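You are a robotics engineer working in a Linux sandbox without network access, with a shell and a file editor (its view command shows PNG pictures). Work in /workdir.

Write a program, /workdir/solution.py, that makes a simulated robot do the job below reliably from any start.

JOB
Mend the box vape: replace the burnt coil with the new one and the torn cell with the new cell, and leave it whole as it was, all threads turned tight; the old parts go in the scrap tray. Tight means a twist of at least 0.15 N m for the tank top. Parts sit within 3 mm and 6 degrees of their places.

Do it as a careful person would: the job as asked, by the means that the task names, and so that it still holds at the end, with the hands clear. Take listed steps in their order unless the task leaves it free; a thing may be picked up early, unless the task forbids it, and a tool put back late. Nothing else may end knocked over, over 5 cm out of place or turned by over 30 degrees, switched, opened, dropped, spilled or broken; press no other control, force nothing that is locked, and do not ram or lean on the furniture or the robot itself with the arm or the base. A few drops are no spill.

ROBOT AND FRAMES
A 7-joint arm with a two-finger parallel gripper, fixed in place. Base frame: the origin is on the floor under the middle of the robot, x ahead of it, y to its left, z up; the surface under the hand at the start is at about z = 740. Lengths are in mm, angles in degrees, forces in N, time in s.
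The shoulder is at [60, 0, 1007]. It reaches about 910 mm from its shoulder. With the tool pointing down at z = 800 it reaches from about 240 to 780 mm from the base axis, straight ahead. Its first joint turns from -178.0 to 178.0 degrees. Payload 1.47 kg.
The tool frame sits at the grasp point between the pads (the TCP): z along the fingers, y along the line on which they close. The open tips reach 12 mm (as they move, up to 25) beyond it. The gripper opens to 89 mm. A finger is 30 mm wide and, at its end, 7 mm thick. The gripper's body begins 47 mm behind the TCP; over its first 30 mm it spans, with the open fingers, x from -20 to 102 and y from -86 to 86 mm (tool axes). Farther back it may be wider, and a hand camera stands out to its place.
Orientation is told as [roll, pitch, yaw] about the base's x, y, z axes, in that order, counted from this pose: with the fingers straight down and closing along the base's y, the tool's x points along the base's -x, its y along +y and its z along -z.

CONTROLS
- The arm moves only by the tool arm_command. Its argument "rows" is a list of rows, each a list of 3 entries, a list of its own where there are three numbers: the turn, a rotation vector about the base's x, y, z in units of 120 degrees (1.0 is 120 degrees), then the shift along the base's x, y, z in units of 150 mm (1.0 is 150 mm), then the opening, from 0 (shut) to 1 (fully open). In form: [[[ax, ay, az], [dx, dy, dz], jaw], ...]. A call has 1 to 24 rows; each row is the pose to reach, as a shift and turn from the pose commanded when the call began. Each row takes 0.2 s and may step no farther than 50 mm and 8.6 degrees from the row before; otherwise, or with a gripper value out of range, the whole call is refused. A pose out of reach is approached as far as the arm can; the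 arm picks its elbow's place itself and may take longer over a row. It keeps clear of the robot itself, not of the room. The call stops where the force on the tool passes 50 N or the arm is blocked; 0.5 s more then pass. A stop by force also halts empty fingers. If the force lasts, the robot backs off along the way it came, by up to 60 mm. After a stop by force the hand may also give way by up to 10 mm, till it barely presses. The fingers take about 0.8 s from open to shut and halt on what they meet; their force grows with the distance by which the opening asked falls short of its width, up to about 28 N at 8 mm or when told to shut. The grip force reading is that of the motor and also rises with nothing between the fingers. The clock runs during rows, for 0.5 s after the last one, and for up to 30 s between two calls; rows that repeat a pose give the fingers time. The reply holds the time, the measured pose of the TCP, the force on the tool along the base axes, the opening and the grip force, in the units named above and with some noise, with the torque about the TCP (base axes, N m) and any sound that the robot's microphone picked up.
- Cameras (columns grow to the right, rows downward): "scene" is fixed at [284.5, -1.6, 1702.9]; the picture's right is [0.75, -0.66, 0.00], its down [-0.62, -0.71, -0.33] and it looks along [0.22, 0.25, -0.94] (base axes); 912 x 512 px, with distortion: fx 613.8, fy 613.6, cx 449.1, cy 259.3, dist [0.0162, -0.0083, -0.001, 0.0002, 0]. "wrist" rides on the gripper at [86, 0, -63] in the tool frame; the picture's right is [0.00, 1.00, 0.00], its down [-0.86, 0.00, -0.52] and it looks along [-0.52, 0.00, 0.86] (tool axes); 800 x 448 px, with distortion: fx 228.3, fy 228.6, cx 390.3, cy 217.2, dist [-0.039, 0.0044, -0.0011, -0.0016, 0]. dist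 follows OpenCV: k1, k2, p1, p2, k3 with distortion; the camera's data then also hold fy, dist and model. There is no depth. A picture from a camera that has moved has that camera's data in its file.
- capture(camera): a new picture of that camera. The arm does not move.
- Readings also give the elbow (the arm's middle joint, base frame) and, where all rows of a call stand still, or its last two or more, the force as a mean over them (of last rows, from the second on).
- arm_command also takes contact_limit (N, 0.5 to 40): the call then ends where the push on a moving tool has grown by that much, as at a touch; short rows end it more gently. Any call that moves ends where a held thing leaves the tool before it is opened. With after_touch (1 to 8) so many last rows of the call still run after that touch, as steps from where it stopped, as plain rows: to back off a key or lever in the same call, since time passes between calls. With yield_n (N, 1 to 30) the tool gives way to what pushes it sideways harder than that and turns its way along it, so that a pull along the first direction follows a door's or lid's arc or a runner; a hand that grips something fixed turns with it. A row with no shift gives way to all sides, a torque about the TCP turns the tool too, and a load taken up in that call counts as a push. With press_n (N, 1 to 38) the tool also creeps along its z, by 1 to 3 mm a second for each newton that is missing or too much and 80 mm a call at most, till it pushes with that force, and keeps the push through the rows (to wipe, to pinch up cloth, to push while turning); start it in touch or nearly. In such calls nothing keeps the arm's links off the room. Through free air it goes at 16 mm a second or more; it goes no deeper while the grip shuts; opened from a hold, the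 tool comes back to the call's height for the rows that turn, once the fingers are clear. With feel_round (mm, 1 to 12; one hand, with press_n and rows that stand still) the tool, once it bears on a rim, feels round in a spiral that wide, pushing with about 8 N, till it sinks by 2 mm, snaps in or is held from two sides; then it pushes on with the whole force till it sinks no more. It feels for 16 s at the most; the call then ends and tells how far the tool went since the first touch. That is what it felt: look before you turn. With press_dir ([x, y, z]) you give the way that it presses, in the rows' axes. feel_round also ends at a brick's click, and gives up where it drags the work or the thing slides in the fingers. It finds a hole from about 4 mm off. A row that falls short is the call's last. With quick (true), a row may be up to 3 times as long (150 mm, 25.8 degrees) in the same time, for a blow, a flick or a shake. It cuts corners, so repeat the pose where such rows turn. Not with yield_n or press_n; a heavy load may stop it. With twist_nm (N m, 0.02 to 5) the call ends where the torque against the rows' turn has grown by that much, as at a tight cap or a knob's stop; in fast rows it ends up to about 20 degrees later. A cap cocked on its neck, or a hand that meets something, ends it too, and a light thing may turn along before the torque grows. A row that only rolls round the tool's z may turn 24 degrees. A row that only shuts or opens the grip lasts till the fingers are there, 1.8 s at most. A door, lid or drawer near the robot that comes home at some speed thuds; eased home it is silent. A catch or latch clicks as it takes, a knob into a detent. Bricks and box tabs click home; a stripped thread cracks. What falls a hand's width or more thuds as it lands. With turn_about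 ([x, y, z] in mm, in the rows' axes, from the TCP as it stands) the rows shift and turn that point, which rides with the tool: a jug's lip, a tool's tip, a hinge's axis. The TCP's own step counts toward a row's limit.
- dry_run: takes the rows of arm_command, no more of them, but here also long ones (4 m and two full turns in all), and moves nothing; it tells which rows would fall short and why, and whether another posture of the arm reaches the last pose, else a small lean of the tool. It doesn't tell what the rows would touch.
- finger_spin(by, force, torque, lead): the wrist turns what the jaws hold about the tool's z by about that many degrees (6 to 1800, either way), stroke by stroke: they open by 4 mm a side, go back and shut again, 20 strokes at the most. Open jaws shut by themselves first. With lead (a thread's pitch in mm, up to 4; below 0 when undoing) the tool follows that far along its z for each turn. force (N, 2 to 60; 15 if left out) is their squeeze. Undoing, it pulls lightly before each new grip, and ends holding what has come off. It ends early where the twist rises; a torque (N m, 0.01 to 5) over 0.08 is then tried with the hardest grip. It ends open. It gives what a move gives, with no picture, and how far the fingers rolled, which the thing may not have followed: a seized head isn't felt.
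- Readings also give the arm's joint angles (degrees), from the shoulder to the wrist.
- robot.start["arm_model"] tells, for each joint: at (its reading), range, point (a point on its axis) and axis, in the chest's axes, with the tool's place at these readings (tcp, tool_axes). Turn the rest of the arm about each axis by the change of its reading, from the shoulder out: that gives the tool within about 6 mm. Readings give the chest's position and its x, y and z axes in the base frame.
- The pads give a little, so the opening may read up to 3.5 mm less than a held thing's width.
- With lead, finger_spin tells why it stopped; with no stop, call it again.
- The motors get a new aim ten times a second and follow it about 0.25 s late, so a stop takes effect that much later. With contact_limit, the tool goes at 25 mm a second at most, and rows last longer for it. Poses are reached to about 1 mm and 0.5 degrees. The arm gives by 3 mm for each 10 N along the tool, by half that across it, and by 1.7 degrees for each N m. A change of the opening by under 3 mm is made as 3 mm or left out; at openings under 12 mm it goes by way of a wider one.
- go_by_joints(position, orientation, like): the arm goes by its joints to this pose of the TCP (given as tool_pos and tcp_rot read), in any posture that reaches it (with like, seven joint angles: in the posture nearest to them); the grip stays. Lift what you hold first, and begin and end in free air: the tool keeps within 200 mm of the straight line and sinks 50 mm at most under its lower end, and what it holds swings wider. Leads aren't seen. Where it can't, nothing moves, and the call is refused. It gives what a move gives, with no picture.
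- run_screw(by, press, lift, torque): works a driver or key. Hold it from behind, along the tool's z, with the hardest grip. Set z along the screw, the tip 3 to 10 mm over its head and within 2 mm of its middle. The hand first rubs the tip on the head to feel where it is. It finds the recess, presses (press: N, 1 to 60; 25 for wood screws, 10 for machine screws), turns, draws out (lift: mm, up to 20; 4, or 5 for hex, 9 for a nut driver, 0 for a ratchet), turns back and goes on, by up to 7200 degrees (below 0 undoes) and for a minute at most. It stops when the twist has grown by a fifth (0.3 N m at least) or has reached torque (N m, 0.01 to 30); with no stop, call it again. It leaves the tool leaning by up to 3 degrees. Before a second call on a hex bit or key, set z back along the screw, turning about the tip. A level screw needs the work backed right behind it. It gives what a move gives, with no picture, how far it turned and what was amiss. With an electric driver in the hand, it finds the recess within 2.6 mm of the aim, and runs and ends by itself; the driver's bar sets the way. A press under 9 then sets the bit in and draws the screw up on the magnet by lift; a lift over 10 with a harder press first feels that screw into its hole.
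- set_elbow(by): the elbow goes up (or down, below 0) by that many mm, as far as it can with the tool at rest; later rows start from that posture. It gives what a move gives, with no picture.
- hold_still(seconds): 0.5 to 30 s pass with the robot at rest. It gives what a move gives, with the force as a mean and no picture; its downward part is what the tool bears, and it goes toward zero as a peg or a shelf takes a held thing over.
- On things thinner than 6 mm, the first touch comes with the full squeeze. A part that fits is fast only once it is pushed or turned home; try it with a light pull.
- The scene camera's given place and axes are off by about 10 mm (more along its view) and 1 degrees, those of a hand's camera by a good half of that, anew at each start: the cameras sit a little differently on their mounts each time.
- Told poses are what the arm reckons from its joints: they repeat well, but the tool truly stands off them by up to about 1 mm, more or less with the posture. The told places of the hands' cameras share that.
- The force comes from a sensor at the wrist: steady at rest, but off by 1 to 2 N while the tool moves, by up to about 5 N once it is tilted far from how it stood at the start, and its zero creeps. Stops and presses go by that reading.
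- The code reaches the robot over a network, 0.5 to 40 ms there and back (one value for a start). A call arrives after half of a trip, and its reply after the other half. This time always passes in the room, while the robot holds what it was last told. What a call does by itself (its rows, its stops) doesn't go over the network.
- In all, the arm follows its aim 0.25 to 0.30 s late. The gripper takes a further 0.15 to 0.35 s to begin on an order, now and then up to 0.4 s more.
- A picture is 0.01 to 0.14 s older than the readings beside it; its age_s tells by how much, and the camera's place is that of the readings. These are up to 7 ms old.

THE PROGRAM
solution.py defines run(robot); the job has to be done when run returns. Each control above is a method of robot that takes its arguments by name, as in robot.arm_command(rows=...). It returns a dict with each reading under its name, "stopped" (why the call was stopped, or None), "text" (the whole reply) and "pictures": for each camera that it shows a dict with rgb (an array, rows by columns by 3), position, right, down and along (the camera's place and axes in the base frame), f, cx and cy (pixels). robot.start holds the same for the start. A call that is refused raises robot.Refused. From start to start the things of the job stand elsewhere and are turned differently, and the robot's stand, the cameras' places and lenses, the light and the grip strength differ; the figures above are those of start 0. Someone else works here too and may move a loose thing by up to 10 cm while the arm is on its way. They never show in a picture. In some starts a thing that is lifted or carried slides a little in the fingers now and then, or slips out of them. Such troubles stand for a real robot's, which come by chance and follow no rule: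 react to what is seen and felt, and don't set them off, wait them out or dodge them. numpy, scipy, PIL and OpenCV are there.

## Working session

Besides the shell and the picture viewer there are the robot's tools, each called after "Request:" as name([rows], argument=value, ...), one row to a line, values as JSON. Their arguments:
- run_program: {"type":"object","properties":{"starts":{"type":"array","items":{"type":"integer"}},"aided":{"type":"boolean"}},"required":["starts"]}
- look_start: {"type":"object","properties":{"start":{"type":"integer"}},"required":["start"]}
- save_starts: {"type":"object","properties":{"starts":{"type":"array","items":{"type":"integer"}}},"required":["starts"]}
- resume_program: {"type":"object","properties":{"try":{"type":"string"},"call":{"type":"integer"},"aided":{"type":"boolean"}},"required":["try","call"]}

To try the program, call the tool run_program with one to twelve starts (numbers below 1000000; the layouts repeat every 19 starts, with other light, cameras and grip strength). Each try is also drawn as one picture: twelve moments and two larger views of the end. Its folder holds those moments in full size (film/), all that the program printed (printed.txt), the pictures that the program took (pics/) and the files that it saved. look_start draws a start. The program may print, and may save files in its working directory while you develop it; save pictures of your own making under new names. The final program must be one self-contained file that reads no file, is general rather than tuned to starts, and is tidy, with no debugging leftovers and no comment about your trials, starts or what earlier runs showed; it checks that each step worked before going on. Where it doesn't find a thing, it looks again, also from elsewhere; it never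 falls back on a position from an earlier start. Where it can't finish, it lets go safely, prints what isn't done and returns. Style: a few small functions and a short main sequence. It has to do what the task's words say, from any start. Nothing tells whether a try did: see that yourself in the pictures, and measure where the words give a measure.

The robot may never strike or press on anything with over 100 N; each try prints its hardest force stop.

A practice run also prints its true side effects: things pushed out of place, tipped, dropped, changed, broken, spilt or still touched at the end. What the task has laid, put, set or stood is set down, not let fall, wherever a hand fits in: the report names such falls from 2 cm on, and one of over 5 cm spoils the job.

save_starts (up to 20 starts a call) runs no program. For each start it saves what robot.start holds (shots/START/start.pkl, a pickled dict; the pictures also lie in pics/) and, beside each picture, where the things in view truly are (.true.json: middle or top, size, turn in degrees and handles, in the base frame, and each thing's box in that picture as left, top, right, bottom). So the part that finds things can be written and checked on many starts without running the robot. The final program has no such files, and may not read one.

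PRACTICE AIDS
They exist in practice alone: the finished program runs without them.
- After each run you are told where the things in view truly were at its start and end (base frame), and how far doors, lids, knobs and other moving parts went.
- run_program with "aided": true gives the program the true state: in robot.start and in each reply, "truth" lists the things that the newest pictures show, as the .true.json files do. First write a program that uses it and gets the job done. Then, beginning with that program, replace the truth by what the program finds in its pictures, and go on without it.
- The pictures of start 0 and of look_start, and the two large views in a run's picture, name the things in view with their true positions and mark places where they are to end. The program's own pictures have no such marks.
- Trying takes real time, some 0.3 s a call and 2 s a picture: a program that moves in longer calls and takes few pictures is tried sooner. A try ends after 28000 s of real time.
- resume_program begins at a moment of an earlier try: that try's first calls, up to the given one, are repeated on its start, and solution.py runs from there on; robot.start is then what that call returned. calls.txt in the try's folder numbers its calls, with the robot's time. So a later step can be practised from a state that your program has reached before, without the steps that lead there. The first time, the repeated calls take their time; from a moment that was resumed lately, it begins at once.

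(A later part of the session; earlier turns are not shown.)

```bash
cd /workdir/dev && sed -n 520,860p sol.py
```

```text
    """The yaw as the wrist counts it: its range is a full turn from the bearing of the place on."""
    return bearing(place) + (yaw - bearing(place)) % 360


def in_reach(stances):
    along = tool_axes(stances)[..., 2]
    wrist = stances[:, :3] - 247 * along - SHOULDER
    stretch = np.hypot((wrist * along).sum(1), np.linalg.norm(np.cross(wrist, along), axis=1) - 76)
    twist = abs(stances[:, 5] - bearing(stances) - 180)
    # Tilted far, the hand has to point sideways, or the wrist would come down on the table.
    return (stretch > 250) & (stretch < 635) & np.where(stances[:, 4] > 40, abs(twist - 78) < 25, twist < 156)


class Arm:
    """The arm, its latest readings and what it holds."""

    def __init__(self, robot):
        self.robot, self.state = robot, robot.start
        self.opening, self.load = WIDE_OPEN, None

    @property
    def stance(self):
        place, (roll, tilt, yaw) = self.reading("tool_pos"), self.state["tcp_rot"]
        return np.r_[place, roll, tilt, wound(yaw, place)]

    def reading(self, name):
        return np.array(self.state[name], float)

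    def heard(self, sound):
        return any(line.startswith("heard") and sound in line for line in self.state["text"].splitlines())

    def go(self, *way, mm=20, deg=7.5, rest=0, **options):
        """Move through the stances at so many mm and degrees a row; tells whether a stop ended the move."""
        start = self.stance
        way = np.array([start, *way])
        steps = np.linalg.norm(np.diff(way, axis=0).reshape(-1, 2, 3), axis=2)
        marks = np.r_[0, np.cumsum((steps / [mm, deg]).max(1) + 1e-6)]
        way = interpolate.interp1d(marks, way, axis=0)(np.linspace(0, marks[-1], int(marks[-1]) + 2)[1:])
        for batch in np.array_split(way, np.ceil(len(way) / min(22, 170 // deg))):
            turns = Rotation.from_matrix(tool_axes(batch) @ tool_axes(start).T).as_rotvec(degrees=True)
            rows = [[list(turn / 120), list(shift / 150), self.opening / WIDE_OPEN]
                    for turn, shift in zip(turns, batch[:, :3] - start[:3])]
            self.state = self.robot.arm_command(rows=rows + rows[-1:] * rest, **options)
            start, stopped = batch[-1], self.state["stopped"]
            if self.load and (self.state["grip_width"] < 5 or "left the tool" in (stopped or "")):
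                self.load = None
                raise Slip("a part slipped from the fingers")
            if stopped and not options:
                raise Trouble("the arm was stopped on its way")
            if stopped:
                return True
            if "out of reach" in self.state["text"]:
                raise OutOfReach("the arm did not get where it was sent")
        return False

    def swing_to(self, place, twist):
        """Go high over a place by the joints, into the arm's plain posture."""
        side = bearing(place)
        with suppress(OutOfReach):
            self.shift(RISE * max(HIGH - self.stance[2], 0))
        self.state = self.robot.go_by_joints(position=list(at(place, HIGH)), orientation=[0, 0, side + twist],
                                             like=[side, 10, 0, 100, 0, 70, 180 - twist])

    def contorted(self):
        joints = self.reading("joint angles")
        return abs(joints[2]) > 75 or joints[5] < 0 and abs(self.stance[4]) < 10

    def shift(self, by, **options):
        return self.go(self.stance + by, **options)

    def touch(self, height):
        """Go down gently to a height; tells whether something was met."""
        return self.shift(RISE * (height - self.stance[2]), mm=2.5, contact_limit=2.5)

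    def grip(self, opening):
        self.opening, self.load = opening, None
        self.shift(0, rest=1)

    def open_round(self, part):
        self.grip(2 * part.radius + PLAY)

    def release(self):
        self.grip(self.state["grip_width"] + PLAY)

    def seize(self, part, pose):
        """Shut the fingers on a part; tells whether they hold it."""
        opening, axes = self.opening, tool_axes(self.stance)
        self.grip(0)
        width = self.state["grip_width"]
        if not min(2 * part.radius, opening - PLAY) - 2.5 < width < opening - PLAY + 4:
            self.grip(opening)
            return False
        axis = axis_of(pose) @ axes
        axis[1] *= abs(axis[1]) > 0.7 or width > 2 * part.radius + 2.5  # the pads square up a part by its flanks
        self.load = Load(part, (pose[:3] - self.stance[:3]) @ axes * [1, 0, 1], unit(axis))
        return True

    def pieces(self, stances):
        """Points of each piece of the hand and of its load, at each stance."""
        half = (self.state["grip_width"] if self.load else self.opening) / 2
        points = [block((-15, 15), (-half - 7, half + 7), (13, TIP), step=8),
                  block((-15, 15), (-half - 15, half + 15), (-15, 13), step=14),
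                  block((-20, 20), (-half - 45, half + 45), (-47, -15), step=16),
                  block((-22, 22), (-68, 68), (-80, -47), step=17),
                  block((68, 104), (-20, 20), (-80, -47), step=20),  # the camera
                  block((-58, 104), (-25, 25), (-130, -80), step=18),
                  block((-50, 50), (-68, 68), (-280, -80), step=25)]
        if self.load:
            part, middle, axis = self.load
            side = unit(np.cross(axis, [1, 1, 1]))
            points += [middle + part.edges[:, 0] @ [np.cross(side, axis), side, axis]]
        return [stances[:, None, :3] + each @ tool_axes(stances).transpose(0, 2, 1) for each in points]

    def lowest(self, stance):
        return min(piece[..., 2].min() for piece in self.pieces(stance[None]))


def grasps(part, pose, skew):
    """Stances for taking hold of a loose part, and the cost of each in further handling.

    A lying part is taken by its flanks at a skew of 0, and by its ends at one of 90.
    """
    floor = pose[2] - part.below(pose[4])
    if abs(pose[4]) == 90:
        best, tip = (0 if pose[4] > 0 else LEAN), at(pose, floor + part.bite)
        yaws = [(bearing(pose) + twist, 0) for twist in range(30, 331, 10)]
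    elif skew:
        best, tip = 0, at(pose, floor)
        yaws = [(pose[3] + turn, REGRASP + 5 * min(skew, 90 - skew)) for turn in (skew, -skew, 180 + skew, 180 - skew)]
    else:
        best = LEAN + np.clip(pose[4], 0, 30)
        tip = at(pose[:3] + axis_of(pose) * max(16 - part.height / 2, part.height / 20), floor)
        yaws = [(pose[3] + 180, 0), (pose[3], REGRASP)]
    stances, costs = [], []
    tilts = [(best, 0), (0, 1), (15, 10), (-15, 10), (30, 20), (-28, 30), (39, 70)]
    for (tilt, extra), (yaw, cost), aside in product(tilts, yaws, (0, -9, 9)):
        stance = np.r_[tip, 0, tilt, wound(yaw, tip)]
        across, _, along = tool_axes(stance).T
        lift = max(floor + 1.2 + 15 * abs(across[2]) - tip[2] - aside * across[2], 0)  # to stay off the floor
        if tip[2] + lift < pose[2] + part.below(-pose[4]) - 5:
            stances.append(stance + np.r_[aside * across - TIP * along + lift * UP, 0, 0, 0])
            costs.append(max(cost, REGRASP * bool(extra or aside)) + extra + 6 * abs(aside))
    return np.array(stances), np.array(costs)


def righting_tilt(load):
    """The tilt at which the held part stands upright, or else comes closest to that by quarter turns."""
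    upright = np.degrees(np.arctan2(load.axis[0], -load.axis[2]))
    tilts = (upright + np.array([0, -90, 90, 180]) + 180) % 360 - 180
    return tilts[np.argmax((tilts > -32) & (tilts < 76))]


# ---------------------------------------------------------------------------- the job

SCRAP = (OLD_COIL, OLD_CELL)
LOOK_HEIGHT = 930
MARGIN = 12  # kept under the hand and its load on the way
LEANING = (-20, 20)  # slopes of a part that rests against something
PITCH = 0.75  # of the tank top's thread, which takes three turns
STROKE = 300
TIGHT = 0.28
PROBES = [np.r_[0.65 * np.sqrt(turn) * heading(137.5 * turn), 0, 0, 0] for turn in range(25)]  # a spiral


class Job:
    """What is known of the vape and the table, and the steps of the work."""

    def __init__(self, robot):
        self.robot, self.arm = robot, Arm(robot)
        self.mount, self.vape, self.map, self.views = np.zeros(6), None, None, []
        self.fitted = {TOP: -3 * PITCH, GLASS: 0, OLD_COIL: 0, CAP: -1, OLD_CELL: 0}  # how far over its seat each is
        self.last_seen, self.blocked = {}, []

    # ---- looking

    def look(self, camera="wrist"):
        return View(self.robot.capture(camera=camera)["pictures"][camera], self.mount * (camera == "wrist"))

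    def look_round(self, near):
        """Take views from all sides of a place, or as close to it as the hand may go; returns their centre."""
        allowed = self.map.grid[~self.map.wide & (abs(apart(self.map.grid, 0 * UP) - 545) < 140)]
        centre = allowed[apart(allowed, near).argmin()]
        turns = list(zip(bearing(centre) + np.arange(36, 360, 72), (25, -25, 0, 25, -25)))
        self.views = []
        for yaw, aside in turns[::1 if self.arm.stance[5] < turns[2][0] else -1]:
            stance = np.r_[at(centre + aside * heading(yaw + 90), LOOK_HEIGHT), 0, 0, yaw]
            self.travel(self.raised(stance[None])[0])
            if not self.arm.load and self.arm.opening != WIDE_OPEN:
                self.arm.grip(WIDE_OPEN)
            self.views.append(self.look())
        return centre

    def survey(self, near):
        centre = self.look_round(near)
        self.map.update(self.views, centre)

    def locate(self):
        """Find the vape, and by it how the hand's camera sits on its mount."""
        guesses = [sight_stand(self.look("scene"), 0 * UP, 840), *(560 * heading(np.array([0, 35, -35, 70, -70])))]
        for guess in (guess for guess in guesses if guess is not None):
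            self.arm.swing_to(0.9 * guess, 50)
            stand = sight_stand(self.look(), guess, 260)
            if stand is not None:
                self.map = Map(stand)
                centre = self.look_round(stand)
                vape, mount, score = fit_vape(self.views, stand)
                if score > 0.35:
                    self.vape, self.mount = vape, mount
                    return self.map.update(self.views, centre)
        raise Trouble("the vape was not found")

    def find(self, part):
        """The pose of a loose part. Looks where it was last seen, then all round the vape."""
        def trust(sighting):
            pose, score = sighting
            failed_grasps = sum(apart(stance, pose) < 40 for stance in self.blocked)
            return score * 0.9 ** failed_grasps if score > 0.8 * part.sure else 0

        checked, sightings = self.stand(0) | (apart(self.map.grid, 0 * UP) > 830), []
        for other in self.last_seen.keys() - {part}:
            checked |= self.map.covered(other.outline(self.last_seen[other]), other.radius)
        ring = at(self.vape, 0) + 230 * heading(self.vape[2] + np.array([180, 240, 300, 0, 120, 60]))
        expected = self.last_seen.get(part, self.vape)
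        for centre in [expected, *ring]:
            for _ in range(3):
                self.survey(centre)
                close = self.map.covered([centre], 16) | self.map.filled & self.map.covered([centre], 50)
                pose, score = search(self.views, part, self.map.places(close & ~checked))
                sightings.append((pose, score))
                if trust(sightings[-1]) > part.sure:
                    return pose
                if part.sure / 2 < score < part.sure and apart(pose, expected) < 80:  # it may lean against something
                    sightings.append(search(self.views, part, self.map.places(self.map.covered([pose], 15)), LEANING))
                checked |= self.map.covered([centre], 35) | self.map.covered([pose], 20)
                farther = self.map.filled & self.map.covered([centre], 350)
                centre, score = search(self.views, part, self.map.places(farther & ~checked))
                if score < part.sure / 2:
                    break
            if max(map(trust, sightings)) > part.sure:
                break
        if not any(map(trust, sightings)):
            raise Trouble(f"the {part.name} was not found")
        return max(sightings, key=trust)[0]

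    def find_spares(self):
        for part in (NEW_COIL, NEW_CELL):
            self.last_seen[part] = self.find(part)

    # ---- getting about

    def stand(self, box):
        """The squares that one of the stand's boxes covers."""
        local = abs((self.map.grid - at(self.vape, 0)) @ about_z(self.vape[2]))
        return (local[..., :2] < np.add(STAND_BOXES[box][:2], 3)).all(-1)

    def vape_heights(self):
        """The heights of the stand and of the vape as it now is."""
        heights = 30 * self.stand(0) + 63 * self.stand(2)
        for part in self.fitted:
            under = self.map.covered([self.over(part, 0)], 18)
            heights[under] = np.maximum(heights[under], part.seat + part.height - TABLE)
        return heights

    def heights(self, without=None):
        """The map's heights, with the vape and the parts that were set down."""
        heights = self.map.heights.copy()
        if without:
            heights[self.map.taken_by(without, self.last_seen[without])] = 0
        for part, pose in self.last_seen.items():
            under = self.map.covered(part.outline(pose), part.radius + 2) & (part is not without)
            heights[under] = np.maximum(heights[under], 2 * part.below(pose[4]) + TRAY_FLOOR)
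        return heights if self.vape is None else np.where(self.stand(0), self.vape_heights(), heights)

    def raised(self, stances):
        """The stances, lifted over the things, whose flanks count as steep slopes.

        An empty hand also stays over any part that is not on the map.
        """
        ground = cv2.dilate(self.heights().clip(TRAY_FLOOR if self.arm.load else 65), np.ones((3, 3)))
        for _ in range(15):
            ground = np.maximum(ground, cv2.dilate(ground, np.ones((3, 3))) - 4 * SQUARE)
        points = np.hstack(self.arm.pieces(stances))
        lack = (TABLE + MARGIN + ground[self.map.squares(points)] - points[..., 2]).max(1)
        return stances + RISE * np.maximum(lack, 0)[:, None]

    def travel(self, goal):
        """Go over whatever stands between and gently down to a stance; tells whether nothing was in the way."""
        for _ in range(3):
            corners = np.repeat([self.arm.stance, goal], 2, 0)
            corners[1:3, 4] = np.minimum(corners[1:3, 4], 20)  # the hand turns only while it is nearly upright
            way = self.raised(np.linspace(corners[:-1], corners[1:], 50, axis=1).reshape(-1, 6))
            way[:, 2] = ndimage.maximum_filter1d(way[:, 2], 5)
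            with suppress(OutOfReach):
                for leg in (way[:1], way):
                    if abs(leg[-1] - self.arm.stance).max() > 1:
                        self.arm.go(*leg, rest=1)
                if not self.arm.contorted():
                    break
            self.arm.swing_to(500 * heading(bearing(self.arm.stance)), np.clip(goal[5] - bearing(goal), 40, 320))
        if apart(self.arm.stance, goal) > 5 or self.arm.stance[2] > goal[2] + 1.5 and self.arm.touch(goal[2]):
            self.blocked.append(goal)
            return False
        return True

    def rate(self, stances, without=None):
        """The cost of each stance, counting reach, room, the way there and what was in the way before."""
        pieces = self.arm.pieces(stances)
        costs = 0.05 * abs(stances[:, 5] - self.arm.stance[5])
        costs += 7 * (16 - self.map.room(pieces, self.heights(without))).clip(0).sum(0)
        costs += 80 * (-self.map.room(pieces, self.vape_heights() + self.map.leaflet)).clip(0).sum(0)
        costs += OUT_OF_REACH * ~(in_reach(stances) & in_reach(stances + 50 * RISE))
        for blocked in self.blocked:
            costs += BLOCKED * (apart(stances, blocked) < 7) * (abs(stances - blocked)[:, 4:] < [10, 25]).all(1)
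        return costs

    def over(self, part, height):
        """The stance with the fingertips at a height over the part's seat, and the camera away from the tank."""
        place = at(self.vape, part.seat + height + TIP) + part.station * heading(self.vape[2])
        return np.r_[place, 0, 0, np.clip(wound(self.vape[2] + 180, place), bearing(place) + 30, bearing(place) + 330)]

    def seated(self, part, lift):
        """The pose of a part in the vape."""
        return np.r_[at(self.over(part, 0), part.seat + lift + part.height / 2), 0, 90]

    # ---- loose parts

    def grasp_for(self, part, pose):
        """Open the fingers for the best grasp of a loose part; returns its stance."""
        options = []
        for skew in (0,) if abs(pose[4]) == 90 else (0, 18, 36, 72, 90):
            self.arm.opening = min(heading(skew) @ [2 * part.radius, part.height, 0] + PLAY, WIDE_OPEN)
            stances, costs = grasps(part, pose, skew)
            options += zip(costs + self.rate(stances, without=part), stances, repeat(self.arm.opening))
        cost, stance, opening = min(options, key=lambda option: option[0])
        if cost > OUT_OF_REACH / 2:
            raise Trouble(f"the {part.name} is out of reach")
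        self.arm.grip(opening)
        return stance

    def pick(self, part):
        """Take hold of a part that stands or lies loose, after a look from close by; tells whether that worked."""
```

```bash
cd /workdir/dev && sed -n 860,1140p sol.py
```

```text
        """Take hold of a part that stands or lies loose, after a look from close by; tells whether that worked."""
        pose = self.last_seen[part] = self.find(part)
        for _ in range(2):
            stance = self.grasp_for(part, pose)
            hover = stance + RISE * (pose[2] + part.below(-pose[4]) + 10 - self.arm.lowest(stance))
            if not self.travel(hover):
                return False
            seen, score = refine_either_way([self.look()], part, pose)
            if score < 0.45 * part.sure:  # moved, or hidden from this side
                break
            if axis_of(seen) @ axis_of(pose) > 0:
                return self.close_on(part, pose, stance[2])
            pose = self.last_seen[part] = end_for_end(pose)
        self.blocked.append(hover)
        return False

    def close_on(self, part, pose, height):
        """Go down round a loose part and seize it; tells whether that worked."""
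        hover = self.arm.stance
        self.arm.touch(height)
        if self.arm.stance[2] > height + 4.5 or not self.arm.seize(part, pose):
            self.blocked.append(hover)
            self.arm.go(hover, mm=8)
            return False
        del self.last_seen[part]
        self.map.heights[self.map.taken_by(part, pose)] = 0
        return True

    def spot_for(self, load, scrap):
        """The stance for setting the load down: in the tray as it is, or on the table and as upright as can be."""
        room = within((self.map.tray_floor if scrap else self.map.bare) & (self.heights() == 0))[::4, ::4]
        spots = self.map.grid[::4, ::4][room > 0] + UP * TRAY_FLOOR * scrap
        costs = 8 * np.maximum(55 - room[room > 0], 0) + apart(spots, self.vape) + 0.5 * apart(spots, self.arm.stance)
        costs += 3 * np.maximum(apart(spots, 0 * UP) - 650, 0)
        tilt = self.arm.stance[4] if scrap or load.axis[1] else righting_tilt(load)
        best = np.repeat(np.argsort(costs)[:150], 15)
        stances = np.zeros((len(best), 6))
        stances[:, 4], stances[:, 5] = tilt, bearing(spots[best]) + np.resize(np.arange(40, 321, 20), len(best))
        stances[:, :3] = spots[best] - tool_axes(stances) @ load.middle
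        stances[:, 2] += spots[0, 2] - self.arm.lowest(stances[0])
        costs, axes = costs[best] + self.rate(stances), tool_axes(stances) @ load.axis
        if not scrap and axes[0, 2] < 0.5:  # it will lie, so there must be room for the grasp that stands it up
            yaws = wound(bearing(axes) + 180, stances)
            costs += self.rate(np.c_[spots[best] + 30 * UP, np.tile([0, LEAN], (len(best), 1)), yaws]) / 2
        return stances[costs.argmin()]

    def put(self, part):
        """Set the held part down: an old one in the scrap tray, any other on a free spot."""
        load, scrap = self.arm.load, part in SCRAP
        for slack in (3, 3, 40):
            stance = self.spot_for(load, scrap)
            down = not self.travel(stance + 20 * RISE) or self.arm.touch(stance[2] - 30)
            aside, above = apart(self.arm.stance, stance), self.arm.stance[2] - stance[2]
            if down and aside < 5 and above < slack + abs(stance[4]) / 20:
                break
            self.blocked.append(stance)
            self.survey(stance)
        else:
            raise Trouble(f"there is no place for the {part.name}")
        middle, axis = np.array([load.middle, load.axis]) @ tool_axes(stance).T
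        self.last_seen[part] = np.r_[stance[:3] + middle, bearing(axis), np.degrees(np.arcsin(axis[2]))]
        self.arm.release()
        self.arm.shift(RISE * (part.height + 10), mm=10)
        return True

    # ---- parts in the vape

    def feel(self, part):
        """How far over its seat the part stands in the vape, or None if it is not there."""
        home = self.over(part, part.height)
        self.travel(home + RISE * (part.depth + 8))
        self.arm.grip(0)
        touched = self.arm.touch(home[2] - 4)
        lift = self.arm.stance[2] - home[2]
        self.arm.shift(RISE * 12)
        return lift if touched else None

    def take(self, part, lift):
        """Take a part out of the vape, where it stands so far over its seat; tells whether that worked."""
        self.survey(self.vape)
        self.arm.open_round(part)
        stance, hover = self.over(part, part.bite + lift), self.over(part, part.height + lift + 10)
        if not self.travel(hover) or self.arm.touch(stance[2]) or not self.arm.seize(part, self.seated(part, lift)):
            self.arm.go(hover, mm=8)
            return False
        if part is TOP:
            self.unscrew(lift)
        if part is CAP and part in self.fitted:
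            self.pop()
        self.fitted.pop(part, None)
        self.arm.go(np.r_[self.over(part, part.bite + part.depth + 5)[:5], self.arm.stance[5]], mm=8)
        return True

    def seat(self, part):
        """Put the held part in its seat; tells whether it sits. If it cannot go in as it is held, it is set down."""
        load, home = self.arm.load, self.over(part, 0)
        home[:3] = self.seated(part, 0)[:3] - tool_axes(home) @ load.middle
        entry = home + RISE * (part.depth + 5)
        if load.axis[2] < -0.998 and abs(load.middle[0]) < 4 and self.travel(entry):
            for probe in PROBES:
                self.arm.go(entry + probe, mm=8)
                if not self.arm.touch(home[2] - 8):
                    break
                if self.arm.stance[2] < home[2] + part.slack:
                    return self.leave(part)
                self.arm.shift(RISE * 3)
            self.arm.go(entry)
        self.put(part)
        return False

    def leave(self, part):
        """Let go of a part in the vape and feel whether it sits."""
        self.arm.release()
        self.arm.go(self.over(part, part.height + 12), mm=10)
        self.fitted[part] = 0
        lift = self.fitted[part] = self.feel(part)
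        if lift is None or lift > 1.6:
            del self.fitted[part]
            self.last_seen[part] = self.seated(part, 0)
        return part in self.fitted

    # ---- the thread and the snap fit

    def regrip(self, twist, lift):
        """Take a new grip on the tank top, with the wrist so far along its range."""
        stance = self.over(TOP, TOP.bite + lift)
        stance[5] = bearing(stance) + twist
        self.arm.open_round(TOP)
        self.arm.shift(SPIN * (stance[5] - self.arm.stance[5]), deg=22)
        self.arm.go(stance)
        if not self.arm.seize(TOP, self.seated(TOP, lift)):
            raise Trouble("the tank top is not where it should be")

    def unscrew(self, lift):
        """Turn the tank top till a light pull no longer has the vape's weight on it."""
        rise = PITCH * STROKE / 360
        for _ in range(7):
            self.regrip(30, min(lift, 0))
            self.arm.shift(RISE * rise + SPIN * STROKE, deg=22)
            lift += rise
            if lift > 0:
                before = self.arm.stance
                self.arm.shift(RISE * 4, mm=2, rest=1)
                if self.arm.reading("ft_force")[2] > -1.5:
                    return
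                self.arm.go(before)
        raise Trouble("the tank top does not come off")

    def screw(self):
        """Turn the tank top down, slowly toward the end of its thread, and then tight."""
        sink = PITCH * STROKE / 360
        self.arm.open_round(TOP)
        self.arm.go(self.over(TOP, TOP.bite), mm=8)
        for stroke in range(7):
            self.regrip(330, max(-sink * stroke, -3 * PITCH))
            self.arm.shift(-RISE)
            pace = dict(deg=22, twist_nm=0.2) if stroke < 3 else dict(deg=4, twist_nm=0.12)
            if self.arm.shift(-RISE * sink - SPIN * STROKE, **pace):
                break
        self.tighten()
        lift = self.feel(TOP)
        if lift is not None and lift > self.fitted[TOP] - PITCH:
            raise Trouble("the tank top jams before it is down")

    def tighten(self):
        """Turn the tank top on in small steps till the twist is well over what the job asks."""
        self.regrip(120, -3 * PITCH)
        for _ in range(30):
            self.arm.shift(-2 * SPIN)
            if self.arm.reading("moment")[2] > TIGHT:
                self.arm.release()
                return self.arm.shift(RISE * 40, mm=10)
        raise Trouble("the tank top does not get tight")

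    def pop(self):
        """Cant the cap so that the vape jams in its stand, and pull till the cap comes loose."""
        arm, yaw = self.arm, self.arm.stance[5]
        side, axis = heading(yaw - 90), heading(yaw)
        force, moment = arm.reading("ft_force"), arm.reading("moment")
        arm.shift(RISE * 1.5)
        for _ in range(30):
            push = (force - arm.reading("ft_force")) @ side
            cant = (moment - arm.reading("moment")) @ axis + 0.015 * push
            if push > 7 and cant > 0.1:
                break
            arm.shift(np.r_[side * np.clip((8 - push) * 0.15, -1, 1), np.clip((0.3 - cant) * 1.5, -0.7, 0.7), 0, 0],
                      turn_about=[0, 0, -90])
        for _ in range(15):
            arm.shift(np.r_[-tool_axes(arm.stance)[:, 2], 0, 0, 0])
            if arm.heard("pop"):
                return arm.go(self.over(CAP, CAP.bite + 9), mm=2, deg=1)
        raise Trouble("the cell cap does not come off")

    def press(self):
        """Press the cap with the shut fingertips till it snaps home."""
        self.arm.touch(self.over(CAP, CAP.height - 4)[2])
        for _ in range(25):
            self.arm.shift(-1.5 * RISE)
            snapped = self.arm.heard("snap")
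            if snapped or self.arm.reading("ft_force")[2] > 41:
                break
        self.arm.shift(RISE * 40, mm=4)
        if not snapped:
            raise Trouble("the cell cap does not snap home")

    # ---- whole steps

    def grasp(self, part):
        """Take hold of a part, wherever it is; tells whether that worked."""
        lift = self.fitted.get(part)
        if lift is None and part in self.last_seen and apart(self.last_seen[part], self.over(part, 0)) < 30:
            lift = self.feel(part)
        if lift is None:
            return self.pick(part)
        self.last_seen.pop(part, None)
        return self.take(part, lift)

    def bring(self, part, deliver):
        """Grasp a part and deliver it, anew if it slips or has been moved."""
        self.blocked = []
        for _ in range(16):
            try:
                if self.grasp(part) and deliver(part) or len(self.blocked) > 2 and self.scrapped(part):
                    return
            except Slip:
                self.last_seen[part] = np.r_[self.arm.stance[:3], 0, 90]
        raise Trouble(f"the {part.name} could not be brought to its place")

    def scrapped(self, part):
        return part in SCRAP and part in self.last_seen and self.map.tray[self.map.squares(self.last_seen[part])]

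    def check_scrap(self):
        for part in SCRAP:
            self.blocked = []
            self.last_seen[part] = self.find(part)
            if not self.scrapped(part):
                self.bring(part, self.put)

    def let_go(self):
        """Set down what is held and lift the hand clear."""
        with suppress(Trouble, self.robot.Refused):
            if self.arm.load and self.arm.load.part not in self.fitted:
                self.put(self.arm.load.part)
        with suppress(Trouble, self.robot.Refused):
            if self.arm.load:
                self.arm.touch(TABLE + TIP)
                self.arm.release()
            self.arm.shift(RISE * max(LOOK_HEIGHT - self.arm.stance[2], 0), mm=10)


def run(robot):
    job = Job(robot)
    steps = [
        ("find the vape", job.locate),
        ("find the new coil and the new cell", job.find_spares),
        ("unscrew the tank top", lambda: job.bring(TOP, job.put)),
        ("lift off the glass", lambda: job.bring(GLASS, job.put)),
        ("scrap the burnt coil", lambda: job.bring(OLD_COIL, job.put)),
        ("fit the new coil", lambda: job.bring(NEW_COIL, job.seat)),
        ("fit the glass", lambda: job.bring(GLASS, job.seat)),
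        ("fit the tank top", lambda: job.bring(TOP, job.seat)),
        ("turn it tight", job.screw),
        ("pull off the cell cap", lambda: job.bring(CAP, job.put)),
        ("scrap the torn cell", lambda: job.bring(OLD_CELL, job.put)),
        ("fit the new cell", lambda: job.bring(NEW_CELL, job.seat)),
        ("fit the cell cap", lambda: job.bring(CAP, job.seat)),
        ("press it home", job.press),
        ("check that the old parts are in the tray", job.check_scrap),
    ]
    for done, (_, step) in enumerate(steps):
        try:
            step()
        except (Trouble, robot.Refused) as trouble:
            print(f"Stopped: {trouble}. Not done:", "; ".join(name for name, _ in steps[done:]))
            return job.let_go()
    print("The vape is mended and the old parts are in the scrap tray.")
```

Request:
run_program(starts=[79,80,81,82,83,84,85,86,87,88,89,90], aided=false)

```text
start 79: the program ran to its end; ended at 793 s after 461 calls; force stops 0; side effects: none; picture: runs/046_start79/film.png
truly, at the start (base frame, mm): new coil middle [516.0, -172.0, 752.0], turned -50.0 degrees; tank glass middle [620.0, -157.0, 845.0], turned -90.0 degrees; new cell middle [701.0, 77.0, 772.0], turned 161.0 degrees; tank top middle [620.0, -157.0, 853.0], turned -90.0 degrees; drip tip middle [620.0, -157.0, 878.0], turned -90.0 degrees; cell cap middle [620.0, -193.0, 831.0], turned -90.0 degrees; scrap top [610.0, -365.0, 744.0], turned -90.0 degrees; box vape middle [620.0, -175.0, 790.0], turned -90.0 degrees
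truly, at the end (base frame, mm): tank glass middle [620.0, -157.0, 845.0], turned 109.0 degrees; tank top middle [620.0, -157.0, 853.0], turned -132.0 degrees; drip tip middle [620.0, -157.0, 878.0], turned -132.0 degrees; cell cap middle [620.0, -193.0, 831.0], turned -90.0 degrees; burnt coil middle [604.0, -350.0, 756.0], turned -170.0 degrees; torn cell middle [588.0, -318.0, 776.0], turned -91.0 degrees; scrap top [610.0, -365.0, 744.0], turned -90.0 degrees; box vape middle [620.0, -175.0, 790.0], turned -90.0 degrees; scrap tray middle [610.0, -365.0, 750.0], turned -90.0 degrees; vape leaflet middle [775.0, -274.0, 873.0], turned -90.0 degrees; thumb nut middle [600.0, -540.0, 747.0], turned -90.0 degrees; thumb nut middle [540.0, -540.0, 747.0], turned -90.0 degrees; thumb nut middle [660.0, -540.0, 747.0], turned -90.0 degrees; thumb nut middle [720.0, -540.0, 747.0], turned -90.0 degrees; spares holder middle [590.0, -5.0, 753.0], turned -90.0 degrees; bearing bar middle [585.0, -610.0, 747.0], turned -90.0 degrees
The vape is mended and the old parts are in the scrap tray.

start 80: the program ran to its end; ended at 850 s after 486 calls; force stops 0; side effects: none; picture: runs/046_start80/film.png
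truly, at the start (base frame, mm): new coil middle [519.0, 346.0, 752.0], turned 59.0 degrees; tank glass middle [620.0, 143.0, 845.0], turned -90.0 degrees; new cell middle [507.0, 274.0, 772.0], turned -113.0 degrees; tank top middle [620.0, 143.0, 853.0], turned -90.0 degrees; drip tip middle [620.0, 143.0, 878.0], turned -90.0 degrees; cell cap middle [620.0, 107.0, 831.0], turned -90.0 degrees; scrap top [610.0, -65.0, 744.0], turned -90.0 degrees; spares holder middle [590.0, 295.0, 753.0], turned -90.0 degrees
truly, at the end (base frame, mm): tank glass middle [620.0, 143.0, 845.0], turned 16.0 degrees; tank top middle [620.0, 143.0, 853.0], turned 119.0 degrees; drip tip middle [620.0, 143.0, 878.0], turned 119.0 degrees; cell cap middle [620.0, 107.0, 831.0], turned -92.0 degrees; burnt coil middle [607.0, -59.0, 756.0], turned -5.0 degrees; torn cell middle [622.0, -27.0, 776.0], turned -81.0 degrees; scrap top [611.0, -65.0, 744.0], turned -90.0 degrees; scrap tray middle [611.0, -65.0, 750.0], turned -90.0 degrees; box vape middle [620.0, 125.0, 790.0], turned -90.0 degrees; vape leaflet middle [832.0, 61.0, 873.0], turned -107.0 degrees; thumb nut middle [600.0, -240.0, 747.0], turned -90.0 degrees; thumb nut middle [660.0, -240.0, 747.0], turned -90.0 degrees; thumb nut middle [540.0, -240.0, 747.0], turned -90.0 degrees; thumb nut middle [720.0, -240.0, 747.0], turned -90.0 degrees; spares holder middle [590.0, 295.0, 753.0], turned -90.0 degrees; bearing bar middle [585.0, -310.0, 747.0], turned -90.0 degrees
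The vape is mended and the old parts are in the scrap tray.

start 81: the program ran to its end; ended at 813 s after 484 calls; force stops 0; side effects: none; picture: runs/046_start81/film.png
truly, at the start (base frame, mm): new coil middle [467.0, 354.0, 752.0], turned -69.0 degrees; tank glass middle [620.0, 193.0, 845.0], turned -90.0 degrees; new cell middle [701.0, 294.0, 772.0], turned 166.0 degrees; tank top middle [620.0, 193.0, 853.0], turned -90.0 degrees; drip tip middle [620.0, 193.0, 878.0], turned -90.0 degrees; cell cap middle [620.0, 157.0, 831.0], turned -90.0 degrees; scrap top [610.0, -15.0, 744.0], turned -90.0 degrees; box vape middle [620.0, 175.0, 790.0], turned -90.0 degrees; scrap tray middle [610.0, -15.0, 750.0], turned -90.0 degrees
truly, at the end (base frame, mm): tank glass middle [620.0, 192.0, 845.0], turned 54.0 degrees; tank top middle [620.0, 192.0, 853.0], turned 118.0 degrees; drip tip middle [620.0, 192.0, 878.0], turned 118.0 degrees; cell cap middle [620.0, 156.0, 831.0], turned -90.0 degrees; burnt coil middle [606.0, -1.0, 756.0], turned -102.0 degrees; torn cell middle [638.0, 14.0, 776.0], turned -92.0 degrees; scrap top [610.0, -15.0, 744.0], turned -90.0 degrees; scrap tray middle [610.0, -15.0, 750.0], turned -90.0 degrees; box vape middle [620.0, 174.0, 790.0], turned -90.0 degrees; thumb nut middle [600.0, -190.0, 747.0], turned -90.0 degrees; thumb nut middle [660.0, -190.0, 747.0], turned -90.0 degrees; thumb nut middle [720.0, -190.0, 747.0], turned -90.0 degrees; vape leaflet middle [876.0, 182.0, 873.0], turned -88.0 degrees; bearing bar middle [585.0, -260.0, 747.0], turned -90.0 degrees; spares holder middle [590.0, 345.0, 753.0], turned -90.0 degrees; mill hopper middle [720.0, -295.0, 761.0], turned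 -90.0 degrees
The vape is mended and the old parts are in the scrap tray.

start 82: the program ran to its end; ended at 809 s after 472 calls; force stops 0; side effects: none; picture: runs/046_start82/film.png
truly, at the start (base frame, mm): new coil middle [455.0, 169.0, 752.0], turned -2.0 degrees; tank glass middle [570.0, 93.0, 845.0], turned -90.0 degrees; new cell middle [523.0, -12.0, 772.0], turned 88.0 degrees; tank top middle [570.0, 93.0, 853.0], turned -90.0 degrees; drip tip middle [570.0, 93.0, 878.0], turned -90.0 degrees; cell cap middle [570.0, 57.0, 831.0], turned -90.0 degrees; scrap top [560.0, -115.0, 744.0], turned -90.0 degrees; box vape middle [570.0, 75.0, 790.0], turned -90.0 degrees; spares holder middle [540.0, 245.0, 753.0], turned -90.0 degrees; scrap tray middle [560.0, -115.0, 750.0], turned -90.0 degrees; vape leaflet middle [753.0, 155.0, 873.0], turned -84.0 degrees
truly, at the end (base frame, mm): tank glass middle [569.0, 93.0, 845.0], turned 90.0 degrees; tank top middle [570.0, 93.0, 853.0], turned 122.0 degrees; drip tip middle [570.0, 93.0, 878.0], turned 122.0 degrees; cell cap middle [570.0, 57.0, 831.0], turned -102.0 degrees; burnt coil middle [555.0, -103.0, 756.0], turned -90.0 degrees; torn cell middle [586.0, -87.0, 776.0], turned -89.0 degrees; scrap top [560.0, -115.0, 744.0], turned -90.0 degrees; scrap tray middle [560.0, -115.0, 750.0], turned -90.0 degrees; box vape middle [570.0, 75.0, 790.0], turned -90.0 degrees; thumb nut middle [550.0, -290.0, 747.0], turned -90.0 degrees; thumb nut middle [610.0, -290.0, 747.0], turned -90.0 degrees; vape leaflet middle [753.0, 155.0, 873.0], turned -84.0 degrees; thumb nut middle [670.0, -290.0, 747.0], turned -90.0 degrees; bearing bar middle [535.0, -360.0, 747.0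], turned -90.0 degrees; spares holder middle [540.0, 245.0, 753.0], turned -90.0 degrees; mill hopper middle [670.0, -395.0, 761.0], turned -90.0 degrees
The vape is mended and the old parts are in the scrap tray.

start 83: the program ran to its end; ended at 1953 s after 1185 calls; force stops 0; side effects: none; picture: runs/046_start83/film.png
truly, at the start (base frame, mm): new coil middle [394.0, 144.0, 752.0], turned 48.0 degrees; tank glass middle [570.0, 93.0, 845.0], turned -90.0 degrees; new cell middle [507.0, -82.0, 772.0], turned -104.0 degrees; tank top middle [570.0, 93.0, 853.0], turned -90.0 degrees; drip tip middle [570.0, 93.0, 878.0], turned -90.0 degrees; cell cap middle [570.0, 57.0, 831.0], turned -90.0 degrees; scrap top [488.0, 99.0, 744.0], turned -87.0 degrees; spares holder middle [540.0, 245.0, 753.0], turned -90.0 degrees
truly, at the end (base frame, mm): tank glass middle [570.0, 92.0, 845.0], turned -107.0 degrees; tank top middle [570.0, 93.0, 853.0], turned 111.0 degrees; cell cap middle [570.0, 57.0, 831.0], turned 148.0 degrees; burnt coil middle [496.0, 112.0, 756.0], turned 170.0 degrees; torn cell middle [479.0, 80.0, 776.0], turned -128.0 degrees; scrap top [488.0, 99.0, 744.0], turned -87.0 degrees; box vape middle [570.0, 75.0, 790.0], turned -90.0 degrees; scrap tray middle [488.0, 99.0, 750.0], turned -87.0 degrees; spares holder middle [540.0, 245.0, 753.0], turned -90.0 degrees; vape leaflet middle [847.0, -42.0, 873.0], turned -83.0 degrees; thumb nut middle [490.0, -290.0, 747.0], turned -90.0 degrees; thumb nut middle [550.0, -290.0, 747.0], turned -90.0 degrees
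The vape is mended and the old parts are in the scrap tray.

start 84: the program ran to its end; ended at 898 s after 523 calls; force stops 0; side effects: none; picture: runs/046_start84/film.png
truly, at the start (base frame, mm): new coil middle [384.0, 596.0, 752.0], turned -77.0 degrees; tank glass middle [479.0, 469.0, 845.0], turned -45.0 degrees; new cell middle [482.0, 371.0, 772.0], turned 48.0 degrees; tank top middle [479.0, 469.0, 853.0], turned -45.0 degrees; drip tip middle [479.0, 469.0, 878.0], turned -45.0 degrees; cell cap middle [504.0, 443.0, 831.0], turned -45.0 degrees; scrap top [619.0, 315.0, 744.0], turned -45.0 degrees
truly, at the end (base frame, mm): tank glass middle [479.0, 469.0, 845.0], turned 125.0 degrees; tank top middle [479.0, 468.0, 853.0], turned 179.0 degrees; drip tip middle [479.0, 468.0, 878.0], turned 179.0 degrees; cell cap middle [504.0, 443.0, 831.0], turned -46.0 degrees; burnt coil middle [585.0, 326.0, 756.0], turned 170.0 degrees; torn cell middle [633.0, 309.0, 776.0], turned -59.0 degrees; scrap top [619.0, 315.0, 744.0], turned -45.0 degrees; scrap tray middle [619.0, 315.0, 750.0], turned -45.0 degrees; box vape middle [492.0, 456.0, 790.0], turned -45.0 degrees; thumb nut middle [735.0, 184.0, 747.0], turned -45.0 degrees; thumb nut middle [693.0, 142.0, 747.0], turned -45.0 degrees; thumb nut middle [778.0, 226.0, 747.0], turned -45.0 degrees; thumb nut middle [820.0, 269.0, 747.0], turned -45.0 degrees; bearing bar middle [774.0, 124.0, 747.0], turned -45.0 degrees; mill hopper middle [894.0, 195.0, 761.0], turned -45.0 degrees; bearing bar middle [813.0, 85.0, 747.0], turned -45.0 degrees
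The vape is mended and the old parts are in the scrap tray.

start 85: the program ran to its end; ended at 912 s after 529 calls; force stops 0; side effects: none; picture: runs/046_start85/film.png
truly, at the start (base frame, mm): new coil middle [433.0, 336.0, 746.0], turned -100.0 degrees; tank glass middle [620.0, 293.0, 845.0], turned -90.0 degrees; new cell middle [643.0, 353.0, 772.0], turned 132.0 degrees; tank top middle [620.0, 293.0, 853.0], turned -90.0 degrees; drip tip middle [620.0, 293.0, 878.0], turned -90.0 degrees; cell cap middle [620.0, 257.0, 831.0], turned -90.0 degrees; scrap top [610.0, 85.0, 744.0], turned -90.0 degrees; spares holder middle [471.0, 325.0, 753.0], turned -100.0 degrees
truly, at the end (base frame, mm): tank glass middle [620.0, 292.0, 845.0], turned -100.0 degrees; tank top middle [620.0, 292.0, 853.0], turned 107.0 degrees; drip tip middle [620.0, 292.0, 878.0], turned 107.0 degrees; cell cap middle [620.0, 256.0, 831.0], turned 78.0 degrees; burnt coil middle [618.0, 97.0, 756.0], turned -10.0 degrees; torn cell middle [584.0, 113.0, 776.0], turned -82.0 degrees; scrap top [610.0, 85.0, 744.0], turned -90.0 degrees; scrap tray middle [610.0, 85.0, 750.0], turned -90.0 degrees; box vape middle [620.0, 274.0, 790.0], turned -90.0 degrees; spares holder middle [471.0, 325.0, 753.0], turned -100.0 degrees; thumb nut middle [600.0, -90.0, 747.0], turned -90.0 degrees; thumb nut middle [660.0, -90.0, 747.0], turned -90.0 degrees; vape leaflet middle [847.0, 236.0, 873.0], turned -83.0 degrees; thumb nut middle [720.0, -90.0, 747.0], turned -90.0 degrees; bearing bar middle [585.0, -215.0, 747.0], turned -90.0 degrees; mill hopper middle [720.0, -195.0, 761.0], turned -90.0 degrees
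The vape is mended and the old parts are in the scrap tray.

start 86: the program ran to its end; ended at 780 s after 455 calls; force stops 0; side effects: none; picture: runs/046_start86/film.png
truly, at the start (base frame, mm): new coil middle [657.0, 270.0, 752.0], turned -120.0 degrees; tank glass middle [670.0, 193.0, 845.0], turned -90.0 degrees; new cell middle [562.0, 289.0, 777.0], turned -103.0 degrees; tank top middle [670.0, 193.0, 853.0], turned -90.0 degrees; drip tip middle [670.0, 193.0, 878.0], turned -90.0 degrees; cell cap middle [670.0, 157.0, 831.0], turned -90.0 degrees; scrap top [660.0, -15.0, 744.0], turned -90.0 degrees
truly, at the end (base frame, mm): tank glass middle [670.0, 193.0, 845.0], turned 79.0 degrees; tank top middle [670.0, 193.0, 853.0], turned 116.0 degrees; drip tip middle [670.0, 193.0, 878.0], turned 116.0 degrees; cell cap middle [670.0, 157.0, 831.0], turned -1.0 degrees; burnt coil middle [657.0, 1.0, 756.0], turned -80.0 degrees; torn cell middle [656.0, -47.0, 776.0], turned -84.0 degrees; scrap top [661.0, -15.0, 744.0], turned -90.0 degrees; scrap tray middle [661.0, -15.0, 750.0], turned -90.0 degrees; thumb nut middle [650.0, -190.0, 747.0], turned -90.0 degrees; thumb nut middle [590.0, -190.0, 747.0], turned -90.0 degrees; box vape middle [670.0, 175.0, 790.0], turned -90.0 degrees; thumb nut middle [710.0, -190.0, 747.0], turned -90.0 degrees; thumb nut middle [770.0, -190.0, 747.0], turned -90.0 degrees; bearing bar middle [635.0, -260.0, 747.0], turned -90.0 degrees; vape leaflet middle [923.0, 109.0, 873.0], turned -108.0 degrees; mill hopper middle [770.0, -295.0, 761.0], turned -90.0 degrees
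The vape is mended and the old parts are in the scrap tray.

start 87: the program ran to its end; ended at 890 s after 520 calls; force stops 0; side effects: none; picture: runs/046_start87/film.png
truly, at the start (base frame, mm): new coil middle [496.0, 170.0, 752.0], turned -166.0 degrees; tank glass middle [620.0, 343.0, 845.0], turned -90.0 degrees; new cell middle [565.0, 388.0, 772.0], turned 0.0 degrees; tank top middle [620.0, 343.0, 853.0], turned -90.0 degrees; drip tip middle [620.0, 343.0, 878.0], turned -90.0 degrees; cell cap middle [620.0, 307.0, 831.0], turned -90.0 degrees; scrap top [610.0, 135.0, 744.0], turned -90.0 degrees; thumb nut middle [540.0, -40.0, 747.0], turned -90.0 degrees; thumb nut middle [600.0, -40.0, 747.0], turned -90.0 degrees; bearing bar middle [585.0, -110.0, 747.0], turned -90.0 degrees; scrap tray middle [610.0, 135.0, 750.0], turned -90.0 degrees; bearing bar middle [585.0, -165.0, 747.0], turned -90.0 degrees; thumb nut middle [660.0, -40.0, 747.0], turned -90.0 degrees; side frame middle [585.0, -225.0, 775.0], turned -90.0 degrees; thumb nut middle [720.0, -40.0, 747.0], turned -90.0 degrees; side frame middle [585.0, -285.0, 775.0], turned -90.0 degrees
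truly, at the end (base frame, mm): tank glass middle [620.0, 343.0, 845.0], turned 71.0 degrees; tank top middle [620.0, 342.0, 853.0], turned 73.0 degrees; drip tip middle [620.0, 342.0, 878.0], turned 73.0 degrees; cell cap middle [620.0, 306.0, 831.0], turned 48.0 degrees; burnt coil middle [615.0, 147.0, 756.0], turned -86.0 degrees; torn cell middle [613.0, 180.0, 776.0], turned -78.0 degrees; scrap top [610.0, 135.0, 744.0], turned -90.0 degrees; scrap tray middle [610.0, 135.0, 750.0], turned -90.0 degrees; box vape middle [620.0, 324.0, 790.0], turned -90.0 degrees; thumb nut middle [540.0, -40.0, 747.0], turned -90.0 degrees; thumb nut middle [660.0, -40.0, 747.0], turned -90.0 degrees; vape leaflet middle [875.0, 287.0, 873.0], turned -106.0 degrees; thumb nut middle [720.0, -40.0, 747.0], turned -90.0 degrees; spares holder middle [590.0, 495.0, 753.0], turned -90.0 degrees; bearing bar middle [585.0, -110.0, 747.0], turned -90.0 degrees; mill hopper middle [720.0, -145.0, 761.0], turned -90.0 degrees
The vape is mended and the old parts are in the scrap tray.

start 88: the program ran to its end; ended at 993 s after 551 calls; force stops 0; side effects: none; picture: runs/046_start88/film.png
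truly, at the start (base frame, mm): new coil middle [648.0, 353.0, 752.0], turned -109.0 degrees; tank glass middle [570.0, 93.0, 845.0], turned -90.0 degrees; new cell middle [426.0, 110.0, 772.0], turned -131.0 degrees; tank top middle [570.0, 93.0, 853.0], turned -90.0 degrees; drip tip middle [570.0, 93.0, 878.0], turned -90.0 degrees; cell cap middle [570.0, 57.0, 831.0], turned -90.0 degrees; scrap top [560.0, -115.0, 744.0], turned -90.0 degrees; thumb nut middle [490.0, -290.0, 747.0], turned -90.0 degrees
truly, at the end (base frame, mm): tank glass middle [569.0, 93.0, 845.0], turned -94.0 degrees; tank top middle [570.0, 93.0, 853.0], turned -143.0 degrees; drip tip middle [570.0, 93.0, 878.0], turned -143.0 degrees; cell cap middle [570.0, 57.0, 831.0], turned -97.0 degrees; burnt coil middle [555.0, -111.0, 751.0], turned 49.0 degrees; torn cell middle [586.0, -78.0, 776.0], turned -90.0 degrees; scrap top [560.0, -115.0, 744.0], turned -90.0 degrees; scrap tray middle [560.0, -115.0, 750.0], turned -90.0 degrees; box vape middle [570.0, 75.0, 790.0], turned -90.0 degrees; vape leaflet middle [793.0, 21.0, 873.0], turned -96.0 degrees; thumb nut middle [550.0, -290.0, 747.0], turned -90.0 degrees; thumb nut middle [610.0, -290.0, 747.0], turned -90.0 degrees; thumb nut middle [670.0, -290.0, 747.0], turned -90.0 degrees; spares holder middle [540.0, 245.0, 753.0], turned -90.0 degrees; bearing bar middle [535.0, -360.0, 747.0], turned -90.0 degrees; mill hopper middle [670.0, -395.0, 761.0], turned -90.0 degrees
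The vape is mended and the old parts are in the scrap tray.

start 89: the program ran to its end; ended at 857 s after 491 calls; force stops 0; side effects: none; picture: runs/046_start89/film.png
truly, at the start (base frame, mm): new coil middle [508.0, 71.0, 752.0], turned 68.0 degrees; tank glass middle [570.0, 143.0, 845.0], turned -90.0 degrees; new cell middle [497.0, 449.0, 772.0], turned 110.0 degrees; tank top middle [570.0, 143.0, 853.0], turned -90.0 degrees; drip tip middle [570.0, 143.0, 878.0], turned -90.0 degrees; cell cap middle [570.0, 107.0, 831.0], turned -90.0 degrees; scrap top [560.0, -65.0, 744.0], turned -90.0 degrees; box vape middle [570.0, 125.0, 790.0], turned -90.0 degrees; scrap tray middle [560.0, -65.0, 750.0], turned -90.0 degrees; spares holder middle [540.0, 295.0, 753.0], turned -90.0 degrees; vape leaflet middle [800.0, 137.0, 873.0], turned -76.0 degrees; thumb nut middle [490.0, -240.0, 747.0], turned -90.0 degrees
truly, at the end (base frame, mm): tank glass middle [569.0, 143.0, 845.0], turned -96.0 degrees; tank top middle [570.0, 143.0, 853.0], turned 121.0 degrees; drip tip middle [570.0, 143.0, 878.0], turned 121.0 degrees; cell cap middle [570.0, 107.0, 831.0], turned -101.0 degrees; burnt coil middle [538.0, -33.0, 756.0], turned -43.0 degrees; torn cell middle [585.0, -33.0, 776.0], turned -123.0 degrees; scrap top [560.0, -65.0, 744.0], turned -90.0 degrees; scrap tray middle [560.0, -65.0, 750.0], turned -90.0 degrees; box vape middle [570.0, 125.0, 790.0], turned -90.0 degrees; vape leaflet middle [800.0, 137.0, 873.0], turned -76.0 degrees; thumb nut middle [550.0, -240.0, 747.0], turned -90.0 degrees; thumb nut middle [610.0, -240.0, 747.0], turned -90.0 degrees; thumb nut middle [490.0, -240.0, 747.0], turned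 -90.0 degrees; thumb nut middle [670.0, -240.0, 747.0], turned -90.0 degrees; bearing bar middle [535.0, -310.0, 747.0], turned -90.0 degrees; spares holder middle [540.0, 295.0, 753.0], turned -90.0 degrees
The vape is mended and the old parts are in the scrap tray.

start 90: the program ran to its end; ended at 841 s after 480 calls; force stops 0; side effects: none; picture: runs/046_start90/film.png
truly, at the start (base frame, mm): new coil middle [624.0, 295.0, 752.0], turned 30.0 degrees; tank glass middle [570.0, 243.0, 845.0], turned -90.0 degrees; new cell middle [489.0, 555.0, 772.0], turned -50.0 degrees; tank top middle [570.0, 243.0, 853.0], turned -90.0 degrees; drip tip middle [570.0, 243.0, 878.0], turned -90.0 degrees; cell cap middle [570.0, 207.0, 831.0], turned -90.0 degrees; scrap top [560.0, 35.0, 744.0], turned -90.0 degrees; spares holder middle [540.0, 395.0, 753.0], turned -90.0 degrees; box vape middle [570.0, 225.0, 790.0], turned -90.0 degrees
truly, at the end (base frame, mm): tank glass middle [570.0, 242.0, 845.0], turned -79.0 degrees; tank top middle [570.0, 242.0, 853.0], turned 113.0 degrees; drip tip middle [570.0, 242.0, 878.0], turned 113.0 degrees; cell cap middle [570.0, 206.0, 831.0], turned -91.0 degrees; burnt coil middle [537.0, 60.0, 756.0], turned 6.0 degrees; torn cell middle [570.0, 77.0, 776.0], turned -89.0 degrees; scrap top [561.0, 35.0, 744.0], turned -90.0 degrees; scrap tray middle [561.0, 35.0, 750.0], turned -90.0 degrees; box vape middle [570.0, 224.0, 790.0], turned -90.0 degrees; vape leaflet middle [780.0, 184.0, 873.0], turned -95.0 degrees; thumb nut middle [550.0, -140.0, 747.0], turned -90.0 degrees; thumb nut middle [610.0, -140.0, 747.0], turned -90.0 degrees; thumb nut middle [670.0, -140.0, 747.0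], turned -90.0 degrees; spares holder middle [540.0, 395.0, 753.0], turned -90.0 degrees; bearing bar middle [535.0, -210.0, 747.0], turned -90.0 degrees; mill hopper middle [670.0, -245.0, 761.0], turned -90.0 degrees
The vape is mended and the old parts are in the scrap tray.
```

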